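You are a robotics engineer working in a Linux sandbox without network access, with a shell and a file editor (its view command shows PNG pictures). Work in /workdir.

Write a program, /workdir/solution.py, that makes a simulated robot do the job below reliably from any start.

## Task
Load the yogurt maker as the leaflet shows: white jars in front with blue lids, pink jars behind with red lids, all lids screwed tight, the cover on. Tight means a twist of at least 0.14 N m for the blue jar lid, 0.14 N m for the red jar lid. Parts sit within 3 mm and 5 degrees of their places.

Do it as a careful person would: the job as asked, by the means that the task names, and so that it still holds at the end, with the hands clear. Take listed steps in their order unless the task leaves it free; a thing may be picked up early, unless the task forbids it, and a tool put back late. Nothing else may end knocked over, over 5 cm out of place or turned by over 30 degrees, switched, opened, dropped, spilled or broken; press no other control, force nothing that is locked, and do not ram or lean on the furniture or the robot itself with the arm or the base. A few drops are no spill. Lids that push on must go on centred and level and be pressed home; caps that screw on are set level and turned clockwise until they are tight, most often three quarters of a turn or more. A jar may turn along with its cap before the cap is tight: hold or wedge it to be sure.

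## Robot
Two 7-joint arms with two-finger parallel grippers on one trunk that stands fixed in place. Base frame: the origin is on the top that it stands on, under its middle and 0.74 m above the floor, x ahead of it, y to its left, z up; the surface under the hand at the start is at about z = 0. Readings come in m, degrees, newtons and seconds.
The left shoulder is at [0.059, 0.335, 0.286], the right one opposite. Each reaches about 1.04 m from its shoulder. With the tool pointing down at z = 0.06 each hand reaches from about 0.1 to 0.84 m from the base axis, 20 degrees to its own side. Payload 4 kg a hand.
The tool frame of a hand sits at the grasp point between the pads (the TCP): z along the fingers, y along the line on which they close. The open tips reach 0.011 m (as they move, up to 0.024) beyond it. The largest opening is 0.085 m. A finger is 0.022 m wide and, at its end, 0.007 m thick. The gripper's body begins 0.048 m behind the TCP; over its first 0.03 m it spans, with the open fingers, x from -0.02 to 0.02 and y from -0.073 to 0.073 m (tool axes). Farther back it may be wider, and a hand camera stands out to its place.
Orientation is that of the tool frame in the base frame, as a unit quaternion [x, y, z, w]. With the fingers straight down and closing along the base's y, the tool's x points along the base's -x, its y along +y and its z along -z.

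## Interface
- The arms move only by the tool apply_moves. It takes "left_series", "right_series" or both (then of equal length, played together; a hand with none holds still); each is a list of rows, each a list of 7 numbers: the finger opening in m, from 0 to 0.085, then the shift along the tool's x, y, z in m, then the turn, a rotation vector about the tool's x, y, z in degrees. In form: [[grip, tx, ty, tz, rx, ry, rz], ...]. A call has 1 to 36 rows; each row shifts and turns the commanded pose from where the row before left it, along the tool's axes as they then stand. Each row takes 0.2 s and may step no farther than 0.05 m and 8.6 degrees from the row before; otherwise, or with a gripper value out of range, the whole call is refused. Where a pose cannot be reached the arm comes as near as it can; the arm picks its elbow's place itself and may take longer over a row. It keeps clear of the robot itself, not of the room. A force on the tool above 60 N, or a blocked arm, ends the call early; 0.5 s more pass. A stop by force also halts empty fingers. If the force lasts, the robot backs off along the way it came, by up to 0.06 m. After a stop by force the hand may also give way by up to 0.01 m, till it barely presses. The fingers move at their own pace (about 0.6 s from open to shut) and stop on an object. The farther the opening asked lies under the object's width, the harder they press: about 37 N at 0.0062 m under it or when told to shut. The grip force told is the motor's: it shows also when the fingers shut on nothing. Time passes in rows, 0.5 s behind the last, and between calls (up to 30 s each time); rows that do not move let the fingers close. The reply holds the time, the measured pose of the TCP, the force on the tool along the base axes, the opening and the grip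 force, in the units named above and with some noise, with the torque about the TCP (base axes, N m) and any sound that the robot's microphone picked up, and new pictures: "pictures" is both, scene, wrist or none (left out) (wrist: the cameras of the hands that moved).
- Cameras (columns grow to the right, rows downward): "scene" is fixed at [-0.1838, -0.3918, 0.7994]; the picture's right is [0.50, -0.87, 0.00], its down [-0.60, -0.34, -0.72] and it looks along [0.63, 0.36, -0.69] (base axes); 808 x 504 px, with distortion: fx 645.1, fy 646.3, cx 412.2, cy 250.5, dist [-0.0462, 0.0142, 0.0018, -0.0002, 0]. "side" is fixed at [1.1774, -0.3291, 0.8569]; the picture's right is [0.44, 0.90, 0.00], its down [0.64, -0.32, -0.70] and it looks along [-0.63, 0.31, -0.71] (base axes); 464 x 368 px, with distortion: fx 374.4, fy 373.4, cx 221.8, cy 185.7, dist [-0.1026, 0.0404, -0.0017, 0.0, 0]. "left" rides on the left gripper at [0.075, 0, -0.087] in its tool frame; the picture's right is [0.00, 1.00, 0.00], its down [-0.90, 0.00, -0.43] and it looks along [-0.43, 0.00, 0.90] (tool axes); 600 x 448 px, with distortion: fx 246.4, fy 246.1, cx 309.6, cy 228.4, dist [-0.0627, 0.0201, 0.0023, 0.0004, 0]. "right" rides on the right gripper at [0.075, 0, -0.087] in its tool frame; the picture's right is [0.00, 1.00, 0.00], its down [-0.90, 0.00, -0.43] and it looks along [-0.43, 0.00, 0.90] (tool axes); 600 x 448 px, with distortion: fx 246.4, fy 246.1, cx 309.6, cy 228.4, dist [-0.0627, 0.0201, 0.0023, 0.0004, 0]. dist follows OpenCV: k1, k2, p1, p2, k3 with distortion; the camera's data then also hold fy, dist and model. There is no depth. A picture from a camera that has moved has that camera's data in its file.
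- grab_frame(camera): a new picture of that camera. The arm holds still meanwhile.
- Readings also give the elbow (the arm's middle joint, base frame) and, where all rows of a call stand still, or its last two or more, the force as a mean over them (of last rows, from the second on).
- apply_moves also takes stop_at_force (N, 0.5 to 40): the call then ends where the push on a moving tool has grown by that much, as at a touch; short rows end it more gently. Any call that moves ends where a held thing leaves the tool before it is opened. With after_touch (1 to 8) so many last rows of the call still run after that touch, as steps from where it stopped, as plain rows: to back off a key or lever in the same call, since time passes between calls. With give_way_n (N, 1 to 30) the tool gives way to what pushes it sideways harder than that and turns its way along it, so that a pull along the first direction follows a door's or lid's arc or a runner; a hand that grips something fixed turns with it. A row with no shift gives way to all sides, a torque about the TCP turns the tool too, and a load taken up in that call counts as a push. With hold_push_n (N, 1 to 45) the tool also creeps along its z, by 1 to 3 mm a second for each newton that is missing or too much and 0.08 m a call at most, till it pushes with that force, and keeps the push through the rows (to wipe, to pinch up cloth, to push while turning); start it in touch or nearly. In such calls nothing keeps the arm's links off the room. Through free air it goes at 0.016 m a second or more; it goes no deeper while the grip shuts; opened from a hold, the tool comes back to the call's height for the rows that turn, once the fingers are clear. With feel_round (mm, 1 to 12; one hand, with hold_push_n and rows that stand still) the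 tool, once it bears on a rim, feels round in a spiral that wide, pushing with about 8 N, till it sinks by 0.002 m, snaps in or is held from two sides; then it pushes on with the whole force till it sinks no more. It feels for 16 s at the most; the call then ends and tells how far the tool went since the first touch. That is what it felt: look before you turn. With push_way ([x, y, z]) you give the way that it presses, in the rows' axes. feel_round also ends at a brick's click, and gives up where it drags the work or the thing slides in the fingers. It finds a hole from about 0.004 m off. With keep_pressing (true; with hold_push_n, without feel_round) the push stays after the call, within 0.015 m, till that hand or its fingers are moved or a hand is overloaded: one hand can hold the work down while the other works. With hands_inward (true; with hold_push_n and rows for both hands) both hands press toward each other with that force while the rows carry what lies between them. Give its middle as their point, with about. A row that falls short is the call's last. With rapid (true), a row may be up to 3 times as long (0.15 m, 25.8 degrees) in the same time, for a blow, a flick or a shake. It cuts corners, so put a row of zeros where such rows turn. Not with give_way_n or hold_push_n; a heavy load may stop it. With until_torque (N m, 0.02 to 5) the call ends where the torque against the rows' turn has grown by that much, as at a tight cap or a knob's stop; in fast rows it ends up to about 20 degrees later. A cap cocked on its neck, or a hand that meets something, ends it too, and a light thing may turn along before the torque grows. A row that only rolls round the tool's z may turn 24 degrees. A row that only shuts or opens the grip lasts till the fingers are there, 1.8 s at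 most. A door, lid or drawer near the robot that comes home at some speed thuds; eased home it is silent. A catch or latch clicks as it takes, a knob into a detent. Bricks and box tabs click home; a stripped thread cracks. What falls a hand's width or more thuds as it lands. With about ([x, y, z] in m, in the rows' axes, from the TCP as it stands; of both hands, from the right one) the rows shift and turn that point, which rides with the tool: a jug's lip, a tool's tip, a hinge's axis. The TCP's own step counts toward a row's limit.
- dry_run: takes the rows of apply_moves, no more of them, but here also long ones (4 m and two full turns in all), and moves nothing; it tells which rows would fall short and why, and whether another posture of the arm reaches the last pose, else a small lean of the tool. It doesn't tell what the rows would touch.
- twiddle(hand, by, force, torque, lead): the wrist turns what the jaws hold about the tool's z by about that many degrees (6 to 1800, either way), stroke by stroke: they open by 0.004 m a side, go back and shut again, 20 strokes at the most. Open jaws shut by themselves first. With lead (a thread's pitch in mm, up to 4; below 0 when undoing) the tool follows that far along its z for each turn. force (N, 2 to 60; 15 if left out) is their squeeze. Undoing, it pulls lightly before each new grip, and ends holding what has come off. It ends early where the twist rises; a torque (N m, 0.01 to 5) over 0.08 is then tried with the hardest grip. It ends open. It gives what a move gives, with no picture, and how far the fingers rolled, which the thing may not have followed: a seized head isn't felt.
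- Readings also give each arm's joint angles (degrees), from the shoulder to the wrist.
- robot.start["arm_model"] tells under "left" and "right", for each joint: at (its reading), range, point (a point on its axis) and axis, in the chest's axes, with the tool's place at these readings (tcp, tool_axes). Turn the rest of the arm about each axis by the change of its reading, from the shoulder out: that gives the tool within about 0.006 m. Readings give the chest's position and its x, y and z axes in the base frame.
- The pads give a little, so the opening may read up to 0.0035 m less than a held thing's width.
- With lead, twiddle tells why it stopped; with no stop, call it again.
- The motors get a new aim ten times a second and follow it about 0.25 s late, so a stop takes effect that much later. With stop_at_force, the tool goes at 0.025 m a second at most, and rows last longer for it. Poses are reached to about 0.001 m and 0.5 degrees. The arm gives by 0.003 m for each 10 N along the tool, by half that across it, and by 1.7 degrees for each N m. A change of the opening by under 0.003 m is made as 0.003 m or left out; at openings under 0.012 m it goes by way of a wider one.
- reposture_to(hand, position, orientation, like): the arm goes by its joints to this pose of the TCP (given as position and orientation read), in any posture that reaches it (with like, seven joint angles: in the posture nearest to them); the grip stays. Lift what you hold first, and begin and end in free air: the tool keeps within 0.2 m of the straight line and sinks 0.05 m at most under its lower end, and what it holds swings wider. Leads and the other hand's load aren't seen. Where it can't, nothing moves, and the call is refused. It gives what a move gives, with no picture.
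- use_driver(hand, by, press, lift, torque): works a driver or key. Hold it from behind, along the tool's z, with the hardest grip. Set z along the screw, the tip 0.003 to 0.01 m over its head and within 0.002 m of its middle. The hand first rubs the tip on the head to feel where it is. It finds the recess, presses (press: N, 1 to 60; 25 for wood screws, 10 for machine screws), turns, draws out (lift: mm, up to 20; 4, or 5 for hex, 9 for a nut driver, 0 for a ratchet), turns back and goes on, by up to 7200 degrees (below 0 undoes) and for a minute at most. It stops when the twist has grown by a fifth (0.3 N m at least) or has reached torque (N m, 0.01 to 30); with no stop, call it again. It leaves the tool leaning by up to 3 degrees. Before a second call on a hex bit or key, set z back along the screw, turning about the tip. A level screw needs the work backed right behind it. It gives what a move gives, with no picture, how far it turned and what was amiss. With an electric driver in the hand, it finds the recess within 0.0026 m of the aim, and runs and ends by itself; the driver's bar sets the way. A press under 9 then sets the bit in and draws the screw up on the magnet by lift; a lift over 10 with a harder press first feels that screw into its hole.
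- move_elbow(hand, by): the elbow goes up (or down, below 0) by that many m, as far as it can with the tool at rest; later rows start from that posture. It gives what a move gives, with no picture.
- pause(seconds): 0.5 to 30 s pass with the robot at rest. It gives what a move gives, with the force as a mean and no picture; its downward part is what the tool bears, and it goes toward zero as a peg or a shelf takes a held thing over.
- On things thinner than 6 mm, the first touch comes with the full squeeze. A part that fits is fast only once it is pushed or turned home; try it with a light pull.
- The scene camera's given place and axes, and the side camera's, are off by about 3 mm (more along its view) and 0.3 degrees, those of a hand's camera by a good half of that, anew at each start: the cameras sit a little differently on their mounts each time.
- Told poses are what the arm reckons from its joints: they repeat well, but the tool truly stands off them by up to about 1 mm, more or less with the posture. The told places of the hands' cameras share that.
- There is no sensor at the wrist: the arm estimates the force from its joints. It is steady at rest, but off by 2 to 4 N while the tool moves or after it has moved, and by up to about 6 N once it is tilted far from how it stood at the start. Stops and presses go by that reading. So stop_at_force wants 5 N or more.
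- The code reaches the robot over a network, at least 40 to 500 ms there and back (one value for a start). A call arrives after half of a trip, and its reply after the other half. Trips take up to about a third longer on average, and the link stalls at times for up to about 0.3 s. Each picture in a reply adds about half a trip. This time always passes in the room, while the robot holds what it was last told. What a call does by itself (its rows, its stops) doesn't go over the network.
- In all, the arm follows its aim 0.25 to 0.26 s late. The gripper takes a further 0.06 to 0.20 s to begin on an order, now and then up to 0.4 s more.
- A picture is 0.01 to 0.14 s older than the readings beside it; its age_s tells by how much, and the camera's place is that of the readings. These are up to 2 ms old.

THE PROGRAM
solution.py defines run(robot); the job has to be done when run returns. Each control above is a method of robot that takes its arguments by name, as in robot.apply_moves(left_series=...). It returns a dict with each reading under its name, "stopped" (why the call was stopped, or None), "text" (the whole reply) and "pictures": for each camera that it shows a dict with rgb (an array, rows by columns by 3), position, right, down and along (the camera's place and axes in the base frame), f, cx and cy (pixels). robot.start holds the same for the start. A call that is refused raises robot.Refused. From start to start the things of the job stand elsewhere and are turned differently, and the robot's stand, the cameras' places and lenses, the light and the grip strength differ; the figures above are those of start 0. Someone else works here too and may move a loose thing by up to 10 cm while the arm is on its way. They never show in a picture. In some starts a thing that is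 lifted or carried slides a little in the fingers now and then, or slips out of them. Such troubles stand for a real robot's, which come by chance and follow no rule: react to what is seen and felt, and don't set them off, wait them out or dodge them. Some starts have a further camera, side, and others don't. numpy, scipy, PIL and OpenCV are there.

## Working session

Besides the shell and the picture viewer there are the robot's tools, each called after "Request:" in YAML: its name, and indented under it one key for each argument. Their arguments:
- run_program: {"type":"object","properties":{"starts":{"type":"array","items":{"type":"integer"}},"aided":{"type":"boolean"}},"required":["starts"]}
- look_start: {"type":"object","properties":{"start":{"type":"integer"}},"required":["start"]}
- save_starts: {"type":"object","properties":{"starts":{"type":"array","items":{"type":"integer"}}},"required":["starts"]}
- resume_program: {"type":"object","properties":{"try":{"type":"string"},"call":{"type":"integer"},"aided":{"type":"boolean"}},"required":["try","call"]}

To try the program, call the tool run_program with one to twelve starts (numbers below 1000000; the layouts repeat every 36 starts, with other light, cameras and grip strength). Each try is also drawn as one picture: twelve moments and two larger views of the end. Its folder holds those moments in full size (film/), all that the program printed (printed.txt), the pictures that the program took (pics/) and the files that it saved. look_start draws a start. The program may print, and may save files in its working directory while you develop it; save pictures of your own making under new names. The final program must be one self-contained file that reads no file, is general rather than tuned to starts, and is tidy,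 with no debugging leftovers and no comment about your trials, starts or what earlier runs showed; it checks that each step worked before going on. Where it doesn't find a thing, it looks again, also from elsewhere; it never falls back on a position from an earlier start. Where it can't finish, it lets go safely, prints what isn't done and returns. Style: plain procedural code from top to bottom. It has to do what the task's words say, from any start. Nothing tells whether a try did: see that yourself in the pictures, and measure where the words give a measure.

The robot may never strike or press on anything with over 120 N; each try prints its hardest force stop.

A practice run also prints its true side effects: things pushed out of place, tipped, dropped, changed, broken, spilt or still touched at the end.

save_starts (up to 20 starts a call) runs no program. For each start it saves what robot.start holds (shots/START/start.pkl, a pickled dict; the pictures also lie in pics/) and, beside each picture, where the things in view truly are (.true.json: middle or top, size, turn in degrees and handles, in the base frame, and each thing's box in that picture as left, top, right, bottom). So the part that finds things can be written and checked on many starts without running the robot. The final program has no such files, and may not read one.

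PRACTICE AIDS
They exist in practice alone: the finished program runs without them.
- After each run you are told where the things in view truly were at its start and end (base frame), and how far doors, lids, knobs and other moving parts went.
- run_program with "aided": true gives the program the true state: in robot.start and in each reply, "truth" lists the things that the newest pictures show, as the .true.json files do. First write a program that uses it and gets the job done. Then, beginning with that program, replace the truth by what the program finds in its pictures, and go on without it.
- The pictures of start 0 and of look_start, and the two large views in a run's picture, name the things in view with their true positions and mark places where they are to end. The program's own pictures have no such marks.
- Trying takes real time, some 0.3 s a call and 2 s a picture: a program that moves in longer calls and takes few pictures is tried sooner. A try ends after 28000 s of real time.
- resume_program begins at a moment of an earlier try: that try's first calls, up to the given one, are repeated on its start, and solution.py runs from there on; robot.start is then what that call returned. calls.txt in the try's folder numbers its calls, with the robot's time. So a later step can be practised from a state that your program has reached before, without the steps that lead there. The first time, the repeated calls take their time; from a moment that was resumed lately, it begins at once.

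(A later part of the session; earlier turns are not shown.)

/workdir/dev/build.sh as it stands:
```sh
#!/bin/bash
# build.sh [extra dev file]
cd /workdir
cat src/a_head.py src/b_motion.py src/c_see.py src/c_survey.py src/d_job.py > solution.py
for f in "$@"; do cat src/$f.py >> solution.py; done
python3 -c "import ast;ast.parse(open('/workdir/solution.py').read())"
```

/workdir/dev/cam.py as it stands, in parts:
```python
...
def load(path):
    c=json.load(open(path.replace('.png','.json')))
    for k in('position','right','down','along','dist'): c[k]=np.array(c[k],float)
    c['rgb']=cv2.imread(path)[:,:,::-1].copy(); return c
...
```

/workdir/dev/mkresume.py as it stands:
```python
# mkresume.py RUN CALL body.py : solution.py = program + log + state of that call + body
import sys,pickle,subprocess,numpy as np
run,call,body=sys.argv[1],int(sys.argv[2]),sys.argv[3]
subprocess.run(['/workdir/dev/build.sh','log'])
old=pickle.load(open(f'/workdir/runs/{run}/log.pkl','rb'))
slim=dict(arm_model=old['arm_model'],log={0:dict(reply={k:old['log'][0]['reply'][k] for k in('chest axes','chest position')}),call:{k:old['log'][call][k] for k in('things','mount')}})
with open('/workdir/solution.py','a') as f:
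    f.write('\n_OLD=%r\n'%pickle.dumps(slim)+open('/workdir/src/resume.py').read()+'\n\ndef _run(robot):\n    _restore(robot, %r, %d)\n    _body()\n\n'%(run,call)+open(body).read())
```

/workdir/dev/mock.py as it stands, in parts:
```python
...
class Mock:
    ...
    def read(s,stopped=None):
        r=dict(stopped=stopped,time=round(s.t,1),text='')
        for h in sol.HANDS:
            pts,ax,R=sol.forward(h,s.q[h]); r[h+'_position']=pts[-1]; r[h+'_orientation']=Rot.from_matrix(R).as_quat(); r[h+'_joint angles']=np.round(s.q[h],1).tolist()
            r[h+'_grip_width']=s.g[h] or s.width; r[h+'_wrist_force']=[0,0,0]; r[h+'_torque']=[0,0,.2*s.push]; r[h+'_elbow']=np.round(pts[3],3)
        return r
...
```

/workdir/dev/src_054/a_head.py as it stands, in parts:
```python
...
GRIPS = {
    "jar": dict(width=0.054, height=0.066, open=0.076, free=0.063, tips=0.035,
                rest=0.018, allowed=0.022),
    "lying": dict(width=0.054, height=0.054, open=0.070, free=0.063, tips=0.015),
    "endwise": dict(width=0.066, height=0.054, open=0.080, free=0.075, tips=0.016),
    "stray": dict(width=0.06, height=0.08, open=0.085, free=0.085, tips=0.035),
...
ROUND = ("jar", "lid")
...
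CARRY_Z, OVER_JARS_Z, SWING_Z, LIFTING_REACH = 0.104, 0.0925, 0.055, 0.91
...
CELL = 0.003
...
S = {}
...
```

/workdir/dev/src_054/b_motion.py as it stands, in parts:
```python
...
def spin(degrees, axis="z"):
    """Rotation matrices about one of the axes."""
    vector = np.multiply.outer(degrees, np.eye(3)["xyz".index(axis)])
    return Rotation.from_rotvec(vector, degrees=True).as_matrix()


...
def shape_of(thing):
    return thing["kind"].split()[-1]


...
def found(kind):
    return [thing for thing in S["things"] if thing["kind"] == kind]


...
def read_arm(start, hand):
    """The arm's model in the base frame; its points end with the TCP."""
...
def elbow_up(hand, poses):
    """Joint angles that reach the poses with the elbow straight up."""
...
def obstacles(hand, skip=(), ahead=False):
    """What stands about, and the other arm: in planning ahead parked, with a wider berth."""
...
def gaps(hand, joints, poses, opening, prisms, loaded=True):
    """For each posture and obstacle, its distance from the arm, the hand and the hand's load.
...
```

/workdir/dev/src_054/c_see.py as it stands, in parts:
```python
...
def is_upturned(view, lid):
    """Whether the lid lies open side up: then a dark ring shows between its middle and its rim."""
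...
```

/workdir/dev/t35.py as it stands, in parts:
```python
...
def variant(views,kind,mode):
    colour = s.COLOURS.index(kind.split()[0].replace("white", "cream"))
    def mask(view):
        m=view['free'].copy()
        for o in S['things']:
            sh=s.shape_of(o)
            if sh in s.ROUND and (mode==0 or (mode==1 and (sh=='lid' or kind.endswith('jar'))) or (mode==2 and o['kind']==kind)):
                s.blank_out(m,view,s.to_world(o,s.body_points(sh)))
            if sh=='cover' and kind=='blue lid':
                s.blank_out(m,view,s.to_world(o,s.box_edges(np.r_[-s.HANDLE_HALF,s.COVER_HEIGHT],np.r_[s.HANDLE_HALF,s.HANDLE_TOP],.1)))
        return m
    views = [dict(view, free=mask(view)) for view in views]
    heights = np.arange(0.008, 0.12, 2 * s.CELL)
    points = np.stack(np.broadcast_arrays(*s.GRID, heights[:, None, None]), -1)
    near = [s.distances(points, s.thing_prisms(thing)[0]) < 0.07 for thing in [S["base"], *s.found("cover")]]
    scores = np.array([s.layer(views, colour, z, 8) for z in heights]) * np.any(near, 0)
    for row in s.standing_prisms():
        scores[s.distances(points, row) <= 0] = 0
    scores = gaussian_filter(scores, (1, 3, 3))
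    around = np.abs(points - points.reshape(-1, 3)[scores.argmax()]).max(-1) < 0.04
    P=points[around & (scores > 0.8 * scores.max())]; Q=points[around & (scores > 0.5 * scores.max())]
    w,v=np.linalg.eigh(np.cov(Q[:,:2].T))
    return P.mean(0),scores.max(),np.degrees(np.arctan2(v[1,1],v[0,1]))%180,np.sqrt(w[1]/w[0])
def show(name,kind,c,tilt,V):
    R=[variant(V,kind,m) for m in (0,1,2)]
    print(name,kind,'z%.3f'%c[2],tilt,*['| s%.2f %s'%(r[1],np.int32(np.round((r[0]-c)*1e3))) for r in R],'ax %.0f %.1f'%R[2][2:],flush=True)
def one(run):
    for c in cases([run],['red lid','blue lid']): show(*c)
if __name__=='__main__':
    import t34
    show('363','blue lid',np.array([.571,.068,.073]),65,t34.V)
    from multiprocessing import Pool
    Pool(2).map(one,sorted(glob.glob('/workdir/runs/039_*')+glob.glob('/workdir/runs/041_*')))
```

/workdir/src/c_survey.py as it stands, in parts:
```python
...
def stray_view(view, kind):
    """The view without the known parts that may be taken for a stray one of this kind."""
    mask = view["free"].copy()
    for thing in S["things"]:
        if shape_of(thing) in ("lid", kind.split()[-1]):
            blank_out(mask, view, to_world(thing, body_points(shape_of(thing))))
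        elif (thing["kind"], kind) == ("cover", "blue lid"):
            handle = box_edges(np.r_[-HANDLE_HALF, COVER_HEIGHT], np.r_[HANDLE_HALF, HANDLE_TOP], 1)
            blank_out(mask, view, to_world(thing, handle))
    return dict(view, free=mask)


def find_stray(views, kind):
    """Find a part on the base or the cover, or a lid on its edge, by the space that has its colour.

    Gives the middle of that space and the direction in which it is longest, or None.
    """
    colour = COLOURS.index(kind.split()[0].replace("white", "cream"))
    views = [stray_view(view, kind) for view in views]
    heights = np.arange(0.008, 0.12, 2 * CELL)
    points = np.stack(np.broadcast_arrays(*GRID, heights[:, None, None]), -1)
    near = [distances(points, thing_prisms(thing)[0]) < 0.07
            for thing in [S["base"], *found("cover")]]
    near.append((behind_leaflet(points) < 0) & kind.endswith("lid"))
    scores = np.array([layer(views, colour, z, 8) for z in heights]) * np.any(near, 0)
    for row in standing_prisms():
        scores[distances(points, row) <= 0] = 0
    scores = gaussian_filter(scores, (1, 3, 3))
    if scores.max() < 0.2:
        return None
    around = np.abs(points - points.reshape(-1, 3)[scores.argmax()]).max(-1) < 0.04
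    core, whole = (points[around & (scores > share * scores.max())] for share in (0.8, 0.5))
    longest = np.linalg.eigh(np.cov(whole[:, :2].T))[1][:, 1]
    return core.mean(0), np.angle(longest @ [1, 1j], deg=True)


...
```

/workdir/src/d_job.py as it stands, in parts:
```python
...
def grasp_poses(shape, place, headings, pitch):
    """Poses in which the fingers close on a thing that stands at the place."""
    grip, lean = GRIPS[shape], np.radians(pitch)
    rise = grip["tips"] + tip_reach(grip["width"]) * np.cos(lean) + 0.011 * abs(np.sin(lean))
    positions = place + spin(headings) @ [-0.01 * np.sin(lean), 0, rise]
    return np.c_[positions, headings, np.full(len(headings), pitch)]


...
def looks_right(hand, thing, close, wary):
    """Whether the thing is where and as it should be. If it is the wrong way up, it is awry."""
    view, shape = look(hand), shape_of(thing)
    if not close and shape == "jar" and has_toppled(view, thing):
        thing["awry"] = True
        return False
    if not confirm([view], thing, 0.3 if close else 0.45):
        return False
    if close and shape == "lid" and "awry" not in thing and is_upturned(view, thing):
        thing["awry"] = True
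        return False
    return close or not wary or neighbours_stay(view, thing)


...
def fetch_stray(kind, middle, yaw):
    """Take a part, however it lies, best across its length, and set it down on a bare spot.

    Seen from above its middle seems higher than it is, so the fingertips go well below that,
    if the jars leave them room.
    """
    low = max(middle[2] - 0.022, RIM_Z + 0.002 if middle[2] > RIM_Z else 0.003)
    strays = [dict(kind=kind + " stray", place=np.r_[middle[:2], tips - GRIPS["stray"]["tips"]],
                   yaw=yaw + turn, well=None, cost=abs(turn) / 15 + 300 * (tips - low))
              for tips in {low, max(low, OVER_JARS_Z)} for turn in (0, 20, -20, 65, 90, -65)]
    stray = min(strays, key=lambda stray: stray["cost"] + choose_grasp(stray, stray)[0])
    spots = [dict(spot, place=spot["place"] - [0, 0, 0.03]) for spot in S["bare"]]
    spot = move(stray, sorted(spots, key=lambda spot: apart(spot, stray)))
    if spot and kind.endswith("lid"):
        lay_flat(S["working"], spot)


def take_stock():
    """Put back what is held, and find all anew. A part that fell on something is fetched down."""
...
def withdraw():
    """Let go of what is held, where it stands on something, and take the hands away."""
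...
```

View /workdir/dev/a.png

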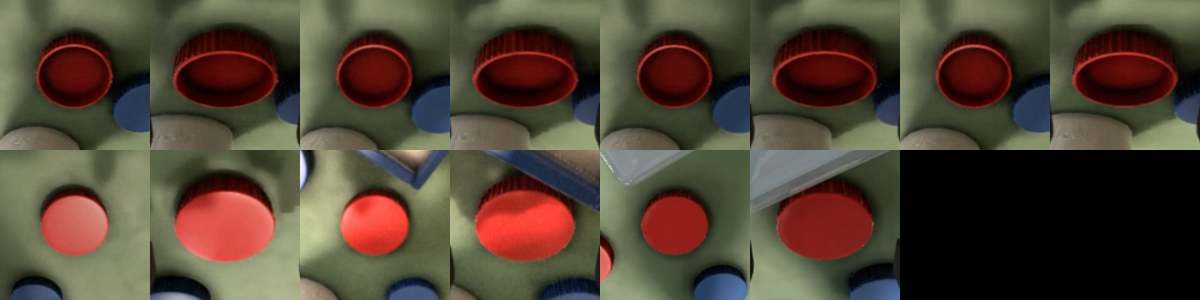

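```bash
cd /workdir; python3 - <<'E'
p='src/d_job.py'; t=open(p).read()
t=t.replace('''    if close and shape == "lid" and "awry" not in thing and is_upturned(view, thing):''','''    if shape == "lid" and "awry" not in thing and is_upturned(view, thing):''')
open(p,'w').write(t)
t=open('dev/t35.py').read()
t=t.replace("np.arange(0.008, 0.12,","np.arange(0.008, 0.16,").replace("for m in (0,1,2)]","for m in (1,2)]").replace("R[2][2:]","R[1][2:]").replace("['red lid','blue lid']","['pink jar','white jar']")
t=t.replace("    import t34\n    show('363','blue lid',np.array([.571,.068,.073]),65,t34.V)\n","").replace("glob.glob('/workdir/runs/039_*')+glob.glob('/workdir/runs/041_*')","glob.glob('/workdir/runs/055_*')")
open('dev/t35.py','w').write(t)
E
time python3 dev/t35.py
```

```text
055_start125:93 pink jar z0.066 45 | s0.81 [5 5 6] | s0.81 [5 5 6] ax 88 1.3
055_start101:89 pink jar z0.066 36 | s0.69 [87 -4  2] | s0.69 [87 -4  2] ax 91 1.5
055_start125:251 pink jar z0.066 51 | s0.79 [8 4 7] | s0.79 [8 4 7] ax 87 1.3
055_start101:138 pink jar z0.033 0 | s0.67 [  32 -216   41] | s0.67 [  32 -216   41] ax 63 1.2
055_start101:294 pink jar z0.079 0 | s0.77 [-2  8 -4] | s0.77 [-2  8 -4] ax 111 1.4
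055_start125:606 white jar z0.124 0 | s0.17 [ 22   1 -26] | s0.20 [ 15  -4 -24] ax 55 1.3
055_start82:92 pink jar z0.066 64 | s0.83 [-1 -7 11] | s0.83 [-1 -7 11] ax 80 1.2
055_start74:90 pink jar z0.065 49 | s0.86 [ 3  1 10] | s0.86 [ 3  1 10] ax 80 1.1
055_start74:202 pink jar z0.067 65 | s0.86 [-5  6 10] | s0.86 [-5  6 10] ax 51 1.2
055_start82:247 pink jar z0.066 58 | s0.77 [-3 -3 11] | s0.77 [-3 -3 11] ax 105 1.1
055_start74:560 white jar z0.085 17 | s0.58 [-15   7  -6] | s0.58 [-15   7  -6] ax 77 1.5
055_start82:612 white jar z0.066 47 | s0.62 [  3 -10  14] | s0.62 [  3 -10  13] ax 131 1.7
055_start82:754 white jar z0.066 35 | s0.46 [-12  -4  11] | s0.47 [-13  -4   9] ax 128 1.5
055_start74:653 white jar z0.066 28 | s0.62 [-16   6   8] | s0.62 [-16   6   8] ax 98 1.6
055_start74:696 white jar z0.066 30 | s0.66 [-15   5   8] | s0.66 [-15   5   8] ax 102 1.5
055_start82:801 white jar z0.066 26 | s0.40 [-15  -3   9] | s0.40 [-16  -3   7] ax 124 1.7
055_start82:900 white jar z0.066 59 | s0.60 [-2 -5 14] | s0.59 [-3 -5 12] ax 111 1.5
055_start74:739 white jar z0.066 34 | s0.67 [-15   3   8] | s0.67 [-15   3   8] ax 107 1.4
real	6m41.170s
user	11m53.417s
sys	1m10.104s
```

```bash
cd /workdir; python3 - <<'E'
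p='src/c_survey.py'; t=open(p).read()
t=t.replace('''        if shape_of(thing) in ("lid", kind.split()[-1]):''','''        if thing["kind"] == kind:''')
t=t.replace("if scores.max() < 0.2:","if scores.max() < 0.15:").replace("np.arange(0.008, 0.12, 2 * CELL)","np.arange(0.008, 0.14, 2 * CELL)")
open(p,'w').write(t)
p='src/d_job.py'; t=open(p).read()
a=t.index("    strays = [dict(kind=kind"); b=t.index("    stray = min(strays")
t=t[:a]+'''    levels = (low, OVER_JARS_Z) if low < OVER_JARS_Z < low + 0.035 else (low,)
    strays = []
    for tips, turn, shift in itertools.product(levels, (0, 20, -20, 90), (0, 0.008, -0.008)):
        place = middle + spin(yaw + turn) @ [shift, 0, tips - GRIPS["stray"]["tips"] - middle[2]]
        strays.append(dict(kind=kind + " stray", place=place, yaw=yaw + turn, well=None,
                           cost=abs(turn) / 15 + 300 * (tips - low + abs(shift))))
'''+t[b:]
open(p,'w').write(t)
E
cat > dev/body4.py <<'E'
def _body():
    S["working"] = "right"
    take_stock()
    print([(t["kind"], t["place"].round(3)) for t in S["things"] if t["well"] is None and shape_of(t) in ROUND])
    withdraw()
E
python3 dev/mkresume.py 055_start82 1067 dev/body4.py; sed -n 1066,1068p runs/055_start82/calls.txt
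```

```text
1066 2575.4 s apply_moves
1067 2577.1 s apply_moves
1068 2580.5 s apply_moves
```

Request:
resume_program:
  try: "055_start82"
  call: 1067
  aided: true

```text
start 82: the program ran to its end; ended at 3265 s after 249 calls; force stops 0; side effects: none; picture: runs/056_start82/film.png
truly, at the start (base frame, m): yogurt maker base middle [0.386, 0.087, 0.027], turned -1.0 degrees; white yogurt jar middle [0.191, -0.006, 0.033], turned -9.0 degrees; white yogurt jar middle [0.128, 0.11, 0.033], turned 1.0 degrees; white yogurt jar middle [0.084, -0.115, 0.033], turned 26.0 degrees; pink yogurt jar middle [0.206, 0.12, 0.033], turned 4.0 degrees; pink yogurt jar middle [0.179, -0.107, 0.033], turned 30.0 degrees; pink yogurt jar middle [0.045, 0.144, 0.033], turned 38.0 degrees; clear cover middle [0.673, 0.054, 0.039], turned -1.0 degrees; blue jar lid middle [0.266, -0.104, 0.007], turned -95.0 degrees; blue jar lid middle [0.458, -0.094, 0.007], turned -1.0 degrees; blue jar lid middle [0.635, -0.129, 0.007], turned -9.0 degrees; red jar lid middle [0.359, -0.127, 0.007], turned 17.0 degrees; red jar lid middle [0.452, -0.171, 0.007], turned -6.0 degrees; red jar lid middle [0.752, -0.119, 0.007], turned 9.0 degrees; yogurt maker leaflet middle [0.466, 0.315, 0.133], turned 4.0 degrees
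truly, at the end (base frame, m): yogurt maker base middle [0.385, 0.086, 0.027], turned -1.0 degrees; white yogurt jar middle [0.384, 0.049, 0.051], turned -13.0 degrees; white yogurt jar middle [0.309, 0.05, 0.051], turned -19.0 degrees; white yogurt jar middle [0.461, 0.048, 0.051], turned -179.0 degrees; pink yogurt jar middle [0.311, 0.125, 0.051], turned -75.0 degrees; pink yogurt jar middle [0.462, 0.123, 0.051], turned -2.0 degrees; pink yogurt jar middle [0.386, 0.125, 0.051], turned -32.0 degrees; clear cover middle [0.673, 0.054, 0.039], turned -1.0 degrees; blue jar lid middle [0.384, 0.049, 0.084], turned -51.0 degrees; blue jar lid middle [0.461, 0.048, 0.084], turned 13.0 degrees; blue jar lid middle [0.53, 0.02, 0.028], turned 154.0 degrees; red jar lid middle [0.386, 0.125, 0.084], turned 122.0 degrees; red jar lid middle [0.462, 0.123, 0.084], turned 38.0 degrees; red jar lid middle [0.311, 0.125, 0.084], turned -82.0 degrees; yogurt maker leaflet middle [0.466, 0.315, 0.133], turned 4.0 degrees
[14 t2596] search 6 ['blue lid']
[27 t2629] search 12 ['blue lid']
[40 t2666] search 12 ['blue lid']
[40 t2666] STRAY blue lid (array([0.529, 0.02 , 0.025]), 90)
[54 t2715] search 6 ['blue lid']
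[67 t2749] search 12 ['blue lid']
[82 t2788] search 12 ['blue lid']
[82 t2788] STRAY blue lid (array([0.529, 0.019, 0.026]), 88)
[96 t2836] search 6 ['blue lid']
[109 t2869] search 12 ['blue lid']
[123 t2906] search 12 ['blue lid']
[123 t2906] STRAY blue lid (array([0.529, 0.02 , 0.025]), 90)
[137 t2955] search 6 ['blue lid']
[150 t2988] search 12 ['blue lid']
[165 t3028] search 12 ['blue lid']
[165 t3028] STRAY blue lid (array([0.529, 0.019, 0.026]), 88)
[179 t3077] search 6 ['blue lid']
[192 t3111] search 12 ['blue lid']
[207 t3149] search 12 ['blue lid']
[207 t3149] STRAY blue lid (array([0.529, 0.019, 0.026]), 88)
[221 t3197] search 6 ['blue lid']
[234 t3227] search 12 ['blue lid']
[249 t3264] search 12 ['blue lid']
[249 t3264] STRAY blue lid (array([0.529, 0.02 , 0.025]), 90)
Traceback (most recent call last):
  File "solution.py", line 1682, in run
    _run(spy)
    ~~~~^^^^^
  File "solution.py", line 1705, in _run
    _body()
    ~~~~~^^
  File "solution.py", line 1709, in _body
    take_stock()
    ~~~~~~~~~~^^
  File "solution.py", line 1413, in take_stock
    raise Trouble("not found on the top: " + ", ".join(missing))
<run_path>.Trouble: not found on the top: blue lid
```

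```bash
cd /workdir; python3 - <<'E'
p='src/d_job.py'; t=open(p).read()
t=t.replace("    levels = (low, OVER_JARS_Z) if low < OVER_JARS_Z < low + 0.035 else (low,)\n","    levels = [z for z in (low, low + 0.017, OVER_JARS_Z) if low <= z < low + 0.035]\n")
t=t.replace("cost=abs(turn) / 15 + 300 * (tips - low + abs(shift))))","cost=abs(turn) / 15 + 600 * (tips - low) + 300 * abs(shift)))")
t=t.replace("itertools.product(levels, (0, 20, -20, 90), (0, 0.008, -0.008))","itertools.product(levels, (0, 20, -20, 90), (0, 0.005, -0.005))")
t=t.replace("    if the jars leave them room.","    if there is room for them.")
open(p,'w').write(t)
E
python3 dev/mkresume.py 055_start82 1067 dev/body4.py
```

```text
(no output)
```

Request:
resume_program:
  try: "055_start82"
  call: 1067
  aided: true

```text
start 82: the program ran to its end; ended at 3223 s after 250 calls; force stops 0; side effects: none; picture: runs/057_start82/film.png
truly, at the start (base frame, m): yogurt maker base middle [0.386, 0.087, 0.027], turned -1.0 degrees; white yogurt jar middle [0.191, -0.006, 0.033], turned -9.0 degrees; white yogurt jar middle [0.128, 0.11, 0.033], turned 1.0 degrees; white yogurt jar middle [0.084, -0.115, 0.033], turned 26.0 degrees; pink yogurt jar middle [0.206, 0.12, 0.033], turned 4.0 degrees; pink yogurt jar middle [0.179, -0.107, 0.033], turned 30.0 degrees; pink yogurt jar middle [0.045, 0.144, 0.033], turned 38.0 degrees; clear cover middle [0.673, 0.054, 0.039], turned -1.0 degrees; blue jar lid middle [0.266, -0.104, 0.007], turned -95.0 degrees; blue jar lid middle [0.458, -0.094, 0.007], turned -1.0 degrees; blue jar lid middle [0.635, -0.129, 0.007], turned -9.0 degrees; red jar lid middle [0.359, -0.127, 0.007], turned 17.0 degrees; red jar lid middle [0.452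, -0.171, 0.007], turned -6.0 degrees; red jar lid middle [0.752, -0.119, 0.007], turned 9.0 degrees; yogurt maker leaflet middle [0.466, 0.315, 0.133], turned 4.0 degrees
truly, at the end (base frame, m): yogurt maker base middle [0.385, 0.086, 0.027], turned -1.0 degrees; white yogurt jar middle [0.384, 0.049, 0.051], turned -13.0 degrees; white yogurt jar middle [0.309, 0.05, 0.051], turned -19.0 degrees; white yogurt jar middle [0.461, 0.048, 0.051], turned -179.0 degrees; pink yogurt jar middle [0.311, 0.125, 0.051], turned -75.0 degrees; pink yogurt jar middle [0.462, 0.123, 0.051], turned -2.0 degrees; pink yogurt jar middle [0.386, 0.125, 0.051], turned -32.0 degrees; clear cover middle [0.673, 0.054, 0.039], turned -1.0 degrees; blue jar lid middle [0.384, 0.049, 0.084], turned -51.0 degrees; blue jar lid middle [0.461, 0.048, 0.084], turned 13.0 degrees; blue jar lid middle [0.53, 0.02, 0.028], turned 154.0 degrees; red jar lid middle [0.386, 0.125, 0.084], turned 122.0 degrees; red jar lid middle [0.462, 0.123, 0.084], turned 38.0 degrees; red jar lid middle [0.311, 0.125, 0.084], turned -82.0 degrees; yogurt maker leaflet middle [0.466, 0.315, 0.133], turned 4.0 degrees
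[14 t2596] search 6 ['blue lid']
[27 t2626] search 12 ['blue lid']
[40 t2659] search 12 ['blue lid']
[40 t2659] STRAY blue lid (array([0.529, 0.019, 0.026]), 88)
[54 t2708] search 6 ['blue lid']
[67 t2739] search 12 ['blue lid']
[82 t2776] search 12 ['blue lid']
[82 t2776] STRAY blue lid (array([0.529, 0.019, 0.026]), 88)
[96 t2826] search 6 ['blue lid']
[109 t2855] search 12 ['blue lid']
[124 t2890] search 12 ['blue lid']
[124 t2890] STRAY blue lid (array([0.529, 0.02 , 0.025]), 90)
[138 t2937] search 6 ['blue lid']
[151 t2967] search 12 ['blue lid']
[166 t3002] search 12 ['blue lid']
[166 t3002] STRAY blue lid (array([0.529, 0.019, 0.023]), 89)
[180 t3051] search 6 ['blue lid']
[193 t3079] search 12 ['blue lid']
[208 t3112] search 12 ['blue lid']
[208 t3112] STRAY blue lid (array([0.529, 0.019, 0.026]), 88)
[222 t3160] search 6 ['blue lid']
[235 t3187] search 12 ['blue lid']
[250 t3222] search 12 ['blue lid']
[250 t3222] STRAY blue lid (array([0.528, 0.019, 0.026]), 88)
Traceback (most recent call last):
  File "solution.py", line 1682, in run
    _run(spy)
    ~~~~^^^^^
  File "solution.py", line 1705, in _run
    _body()
    ~~~~~^^
  File "solution.py", line 1709, in _body
    take_stock()
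    ~~~~~~~~~~^^
  File "solution.py", line 1413, in take_stock
    raise Trouble("not found on the top: " + ", ".join(missing))
<run_path>.Trouble: not found on the top: blue lid
```

```bash
cd /workdir; cat > dev/t38.py <<'E'
import sys,pickle,types,numpy as np
s=types.ModuleType('s'); exec(compile(''.join(open('/workdir/src/'+f).read() for f in ['a_head.py','b_motion.py','c_see.py','c_survey.py','d_job.py']),'all','exec'),s.__dict__); S=s.S
np.set_printoptions(precision=1,suppress=True,linewidth=200)
D=pickle.load(open('/workdir/runs/055_start82/log.pkl','rb')); st=dict(D['log'][0]['reply'],arm_model=D['arm_model'])
L=pickle.load(open('/workdir/runs/057_start82/log.pkl','rb'))['log']
S.update(things=L[42]['things'],held=None,arms={h:s.read_arm(st,h) for h in s.HANDS},missed=[],working='right',reading=L[41]['reply']); S['base']=s.found('base')[0]
print([(t['kind'],(t['place']*1e3),round(t['yaw'],1)) for t in S['things'] if t['well'] is None])
for tips in (.004,.021):
  for x in (.529,.534,.537):
    p=s.grasp_poses('stray',np.array([x,.019,tips-.035]),[0,180],0); ob=s.obstacles('right',ahead=True)
    g=s.gaps('right',s.elbow_up('right',p),p,.085,ob); print(tips,x,g.min(1)*1e3,g.argmin(1),[ob[i][:6].round(3).tolist() for i in set(g.argmin(1))])
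E
python3 dev/t38.py
```

```text
[('leaflet', array([479., 220.,   0.]), 6.0), ('base', array([385.7,  85.4,   0. ]), np.float64(-1.3)), ('cover', array([673.3,  51.6,   0. ]), np.float64(-0.9))]
0.004 0.529 [0. 0.] [17 17] [[0.386, 0.085, 0.0, 0.131, 0.093, 0.048]]
0.004 0.534 [0. 0.] [18 18] [[0.513, 0.083, 0.0, 0.004, 0.093, 0.054]]
0.004 0.537 [0. 0.] [22 22] [[0.673, 0.052, 0.028, 0.122, 0.084, 0.028]]
0.021 0.529 [0. 0.] [17 17] [[0.386, 0.085, 0.0, 0.131, 0.093, 0.048]]
0.021 0.534 [2. 2.] [22 22] [[0.673, 0.052, 0.028, 0.122, 0.084, 0.028]]
0.021 0.537 [0. 0.] [22 22] [[0.673, 0.052, 0.028, 0.122, 0.084, 0.028]]
```

```bash
cd /workdir; dev/build.sh; awk 'length>100' solution.py; wc -l solution.py; sed -n '/^def swing_poses/,/^def bring/p' solution.py; grep -n -i "truth\|start [0-9]\|debug\|pickle\|open(" solution.py; (timeout 500 python3 dev/mock.py) 2>&1 | cut -c1-120 | awk 'NF>11' | head -5
```

```text
1587 solution.py
def swing_poses(shape, place, z, heading, hold):
    """Poses that swing round a thing's middle at this height, held as by a grasp at that pitch."""
    tcp = grasp_poses(shape, [0, 0, -GRIPS[shape]["height"] / 2], [0], hold)[0, :3]
    positions = place + [0, 0, z] + spin(heading) @ spin(hold - SWINGS[shape], "y") @ tcp
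    return np.c_[positions, np.full(len(positions), heading), SWINGS[shape]]


def turning_spots(thing):
    """Bare spots for a swing, the best first, each with its hand and, as yaw, a heading."""
    shape, spots = shape_of(thing), []
    for hand in HANDS:
        prisms = obstacles(hand, [thing], ahead=True)
        for spot, heading in itertools.product(S["bare"], range(0, 360, 15)):
            low, high = (swing_poses(shape, spot["place"], z, heading, 0)[::2]
                         for z in (GRIPS[shape]["height"] / 2, CARRY_Z))
            poses = np.vstack([low, high[::-1]])
            joints = elbow_up(hand, poses)
            jerk = np.abs(np.diff(joints, axis=0)).max() / 20
            if jerk < 2 and joint_room(hand, joints).min() > 4:
                cost = pose_costs(hand, poses, GRIPS[shape]["open"], prisms).max() + jerk ** 2
                spots.append(dict(spot, yaw=heading, hand=hand, cost=cost + 5 * apart(spot, thing)))
    return sorted((spot for spot in spots if spot["cost"] < np.inf), key=lambda spot: spot["cost"])


def drag(hand, distance, push):
    """Press down and slide the hand along its heading."""
    pose = pose_now(hand)
    pose[:3] += distance * spin(pose[3])[:, 0]
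    straight(hand, pose, 0.004, hold_push_n=push, push_way=downward(hand))


def turn_up(thing):
    """Take the thing to a free spot and swing it the right way up there.

    A lying jar is stood on its foot. An upturned lid is set on its edge and dragged over.
    """
    spot = move(thing, turning_spots(thing))
    if spot is None:
        return
    shape, hand = shape_of(thing), spot["hand"]
    way = -1 if shape == "lying" and abs(wrap(thing["yaw"] - spot["yaw"])) > 90 else 1
    first = SWINGS[shape][::way][0]
    if not pick(hand, thing, spot["yaw"], first):
        return
    place, heading = S["held"]["origin"]["place"], pose_now(hand)[3]
    S["held"] = None
    swing = swing_poses(shape, place, SWING_Z, heading, first)[::way]
    if straight(hand, swing[0]) and follow(hand, swing[1:]):
        if not lower(hand, swing[-1] - [0, 0, 0.032, 0, 0]) and shape == "lid":
            drag(hand, 0.018, 15)
    set_opening(hand, GRIPS[shape]["free"])
    rise_to(hand, CARRY_Z + 0.02)
    travel(hand, np.r_[place[:2], CARRY_Z + 0.04, heading, 0])


def is_far(thing):
    return all(np.linalg.norm(toward_shoulder(hand, thing["place"])) > LIFTING_REACH
               for hand in HANDS)


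def draw_nearer(thing):
    """Press the fingertips on a thing that is out of reach, and slide it toward the shoulder."""
    cover = thing["kind"] == "cover"
    near, top = (0.08, COVER_HEIGHT) if cover else (0.022, GRIPS[shape_of(thing)]["height"])
    for pitch, hand in itertools.product((45, 60), HANDS):
        heading = np.angle(-toward_shoulder(hand, thing["place"]) @ [1, 1j], deg=True)
        pose = np.r_[thing["place"] + spin(heading) @ [-near, 0, top + 0.01], heading, pitch]
        if pose_costs(hand, pose[None], 0.0, obstacles(hand, [thing], ahead=True))[0] < np.inf:
            use_hand(hand)
            S["opening"][hand] = 0.0
            if travel(hand, pose + [0, 0, 0.07, 0, 0]) and not lower(hand, pose):
                drag(hand, -0.07, 10)
            rise_to(hand, max(pose_now(hand)[2], 0.15))
            return


def make_room(thing):
    """Free a thing that the fingers can't get at.

    A lying jar is taken out by its ends. Failing that, a loose neighbour is moved aside.
    """
    if shape_of(thing) == "lying":
        endwise = dict(thing, kind=thing["kind"] + " endwise", yaw=thing["yaw"] - 90)
        if choose_grasp(endwise, endwise, [thing])[1]:
            spots = [dict(spot, yaw=spot["yaw"] - 90) for spot in turning_spots(thing)]
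            thing.update(endwise)
            move(thing, spots)
            return
    near = sorted(neighbours(thing), key=lambda other: apart(other, thing))
    if near:
        other = next((other for other in near if choose_grasp(thing, thing, [other])[1]), near[0])
        spots = [spot for spot in S["bare"] if apart(spot, thing) > 0.16]
        move(other, sorted(spots, key=lambda spot: apart(spot, other)))


def lay_flat(hand, spot):
    """Sweep the shut fingertips across the spot, in case a lid stands on its edge there."""
    pose = np.r_[spot["place"][:2], 0.04 + tip_reach(0), pose_now(hand)[3], 0]
    aside = np.r_[0.028 * orientation(pose)[:, 1], 0, 0]
    S["opening"][hand] = 0.0
    if travel(hand, at_height(pose + aside, CARRY_Z)) and lower(hand, pose + aside):
        lower(hand, pose - aside)
    rise_to(hand, CARRY_Z + 0.02)


def fetch_stray(kind, middle, yaw):
    """Take a part, however it lies, best across its length, and set it down on a bare spot.

    Seen from above its middle seems higher than it is, so the fingertips go well below that,
    if there is room for them.
    """
    low = max(middle[2] - 0.022, RIM_Z + 0.002 if middle[2] > RIM_Z else 0.003)
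    levels = [z for z in (low, low + 0.017, OVER_JARS_Z) if low <= z < low + 0.035]
    strays = []
    for tips, turn, shift in itertools.product(levels, (0, 20, -20, 90), (0, 0.005, -0.005)):
        place = middle + spin(yaw + turn) @ [shift, 0, tips - GRIPS["stray"]["tips"] - middle[2]]
        strays.append(dict(kind=kind + " stray", place=place, yaw=yaw + turn, well=None,
                           cost=abs(turn) / 15 + 600 * (tips - low) + 300 * abs(shift)))
    stray = min(strays, key=lambda stray: stray["cost"] + choose_grasp(stray, stray)[0])
    spots = [dict(spot, place=spot["place"] - [0, 0, 0.03]) for spot in S["bare"]]
    spot = move(stray, sorted(spots, key=lambda spot: apart(spot, stray)))
    if spot and kind.endswith("lid"):
        lay_flat(S["working"], spot)


def take_stock():
    """Put back what is held, and find all anew. A part that fell on something is fetched down."""
    for turn in (0, 0, 45, 90, -45, 0):
        put_back()
        views, missing = survey()
        if not missing:
            return
        stray = missing[0].endswith(ROUND) and find_stray(views, missing[0])
        if not stray:
            break
        fetch_stray(missing[0], stray[0], stray[1] + turn)
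    raise Trouble("not found on the top: " + ", ".join(missing))


def bring(kind, well, askew=None):
12 cpu 11 sim 1057 rep 13 el 3 ey 0.337  ['LIMIT left [ 87.  35.  72. 117. -65.  17.  32.] [0.562 0.078 0.218]'] 
26 cpu 11 sim 1074 rep 15 el 3 ey 0.347  ['LIMIT left [ 83.  38.  74. 114. -68.  22.  35.] [0.582 0.1   0.223]'] 
```

```bash
cd /workdir; cp solution.py dev/sol_058.py; rm -rf dev/src_058; cp -r src dev/src_058
```

```text
(no output)
```

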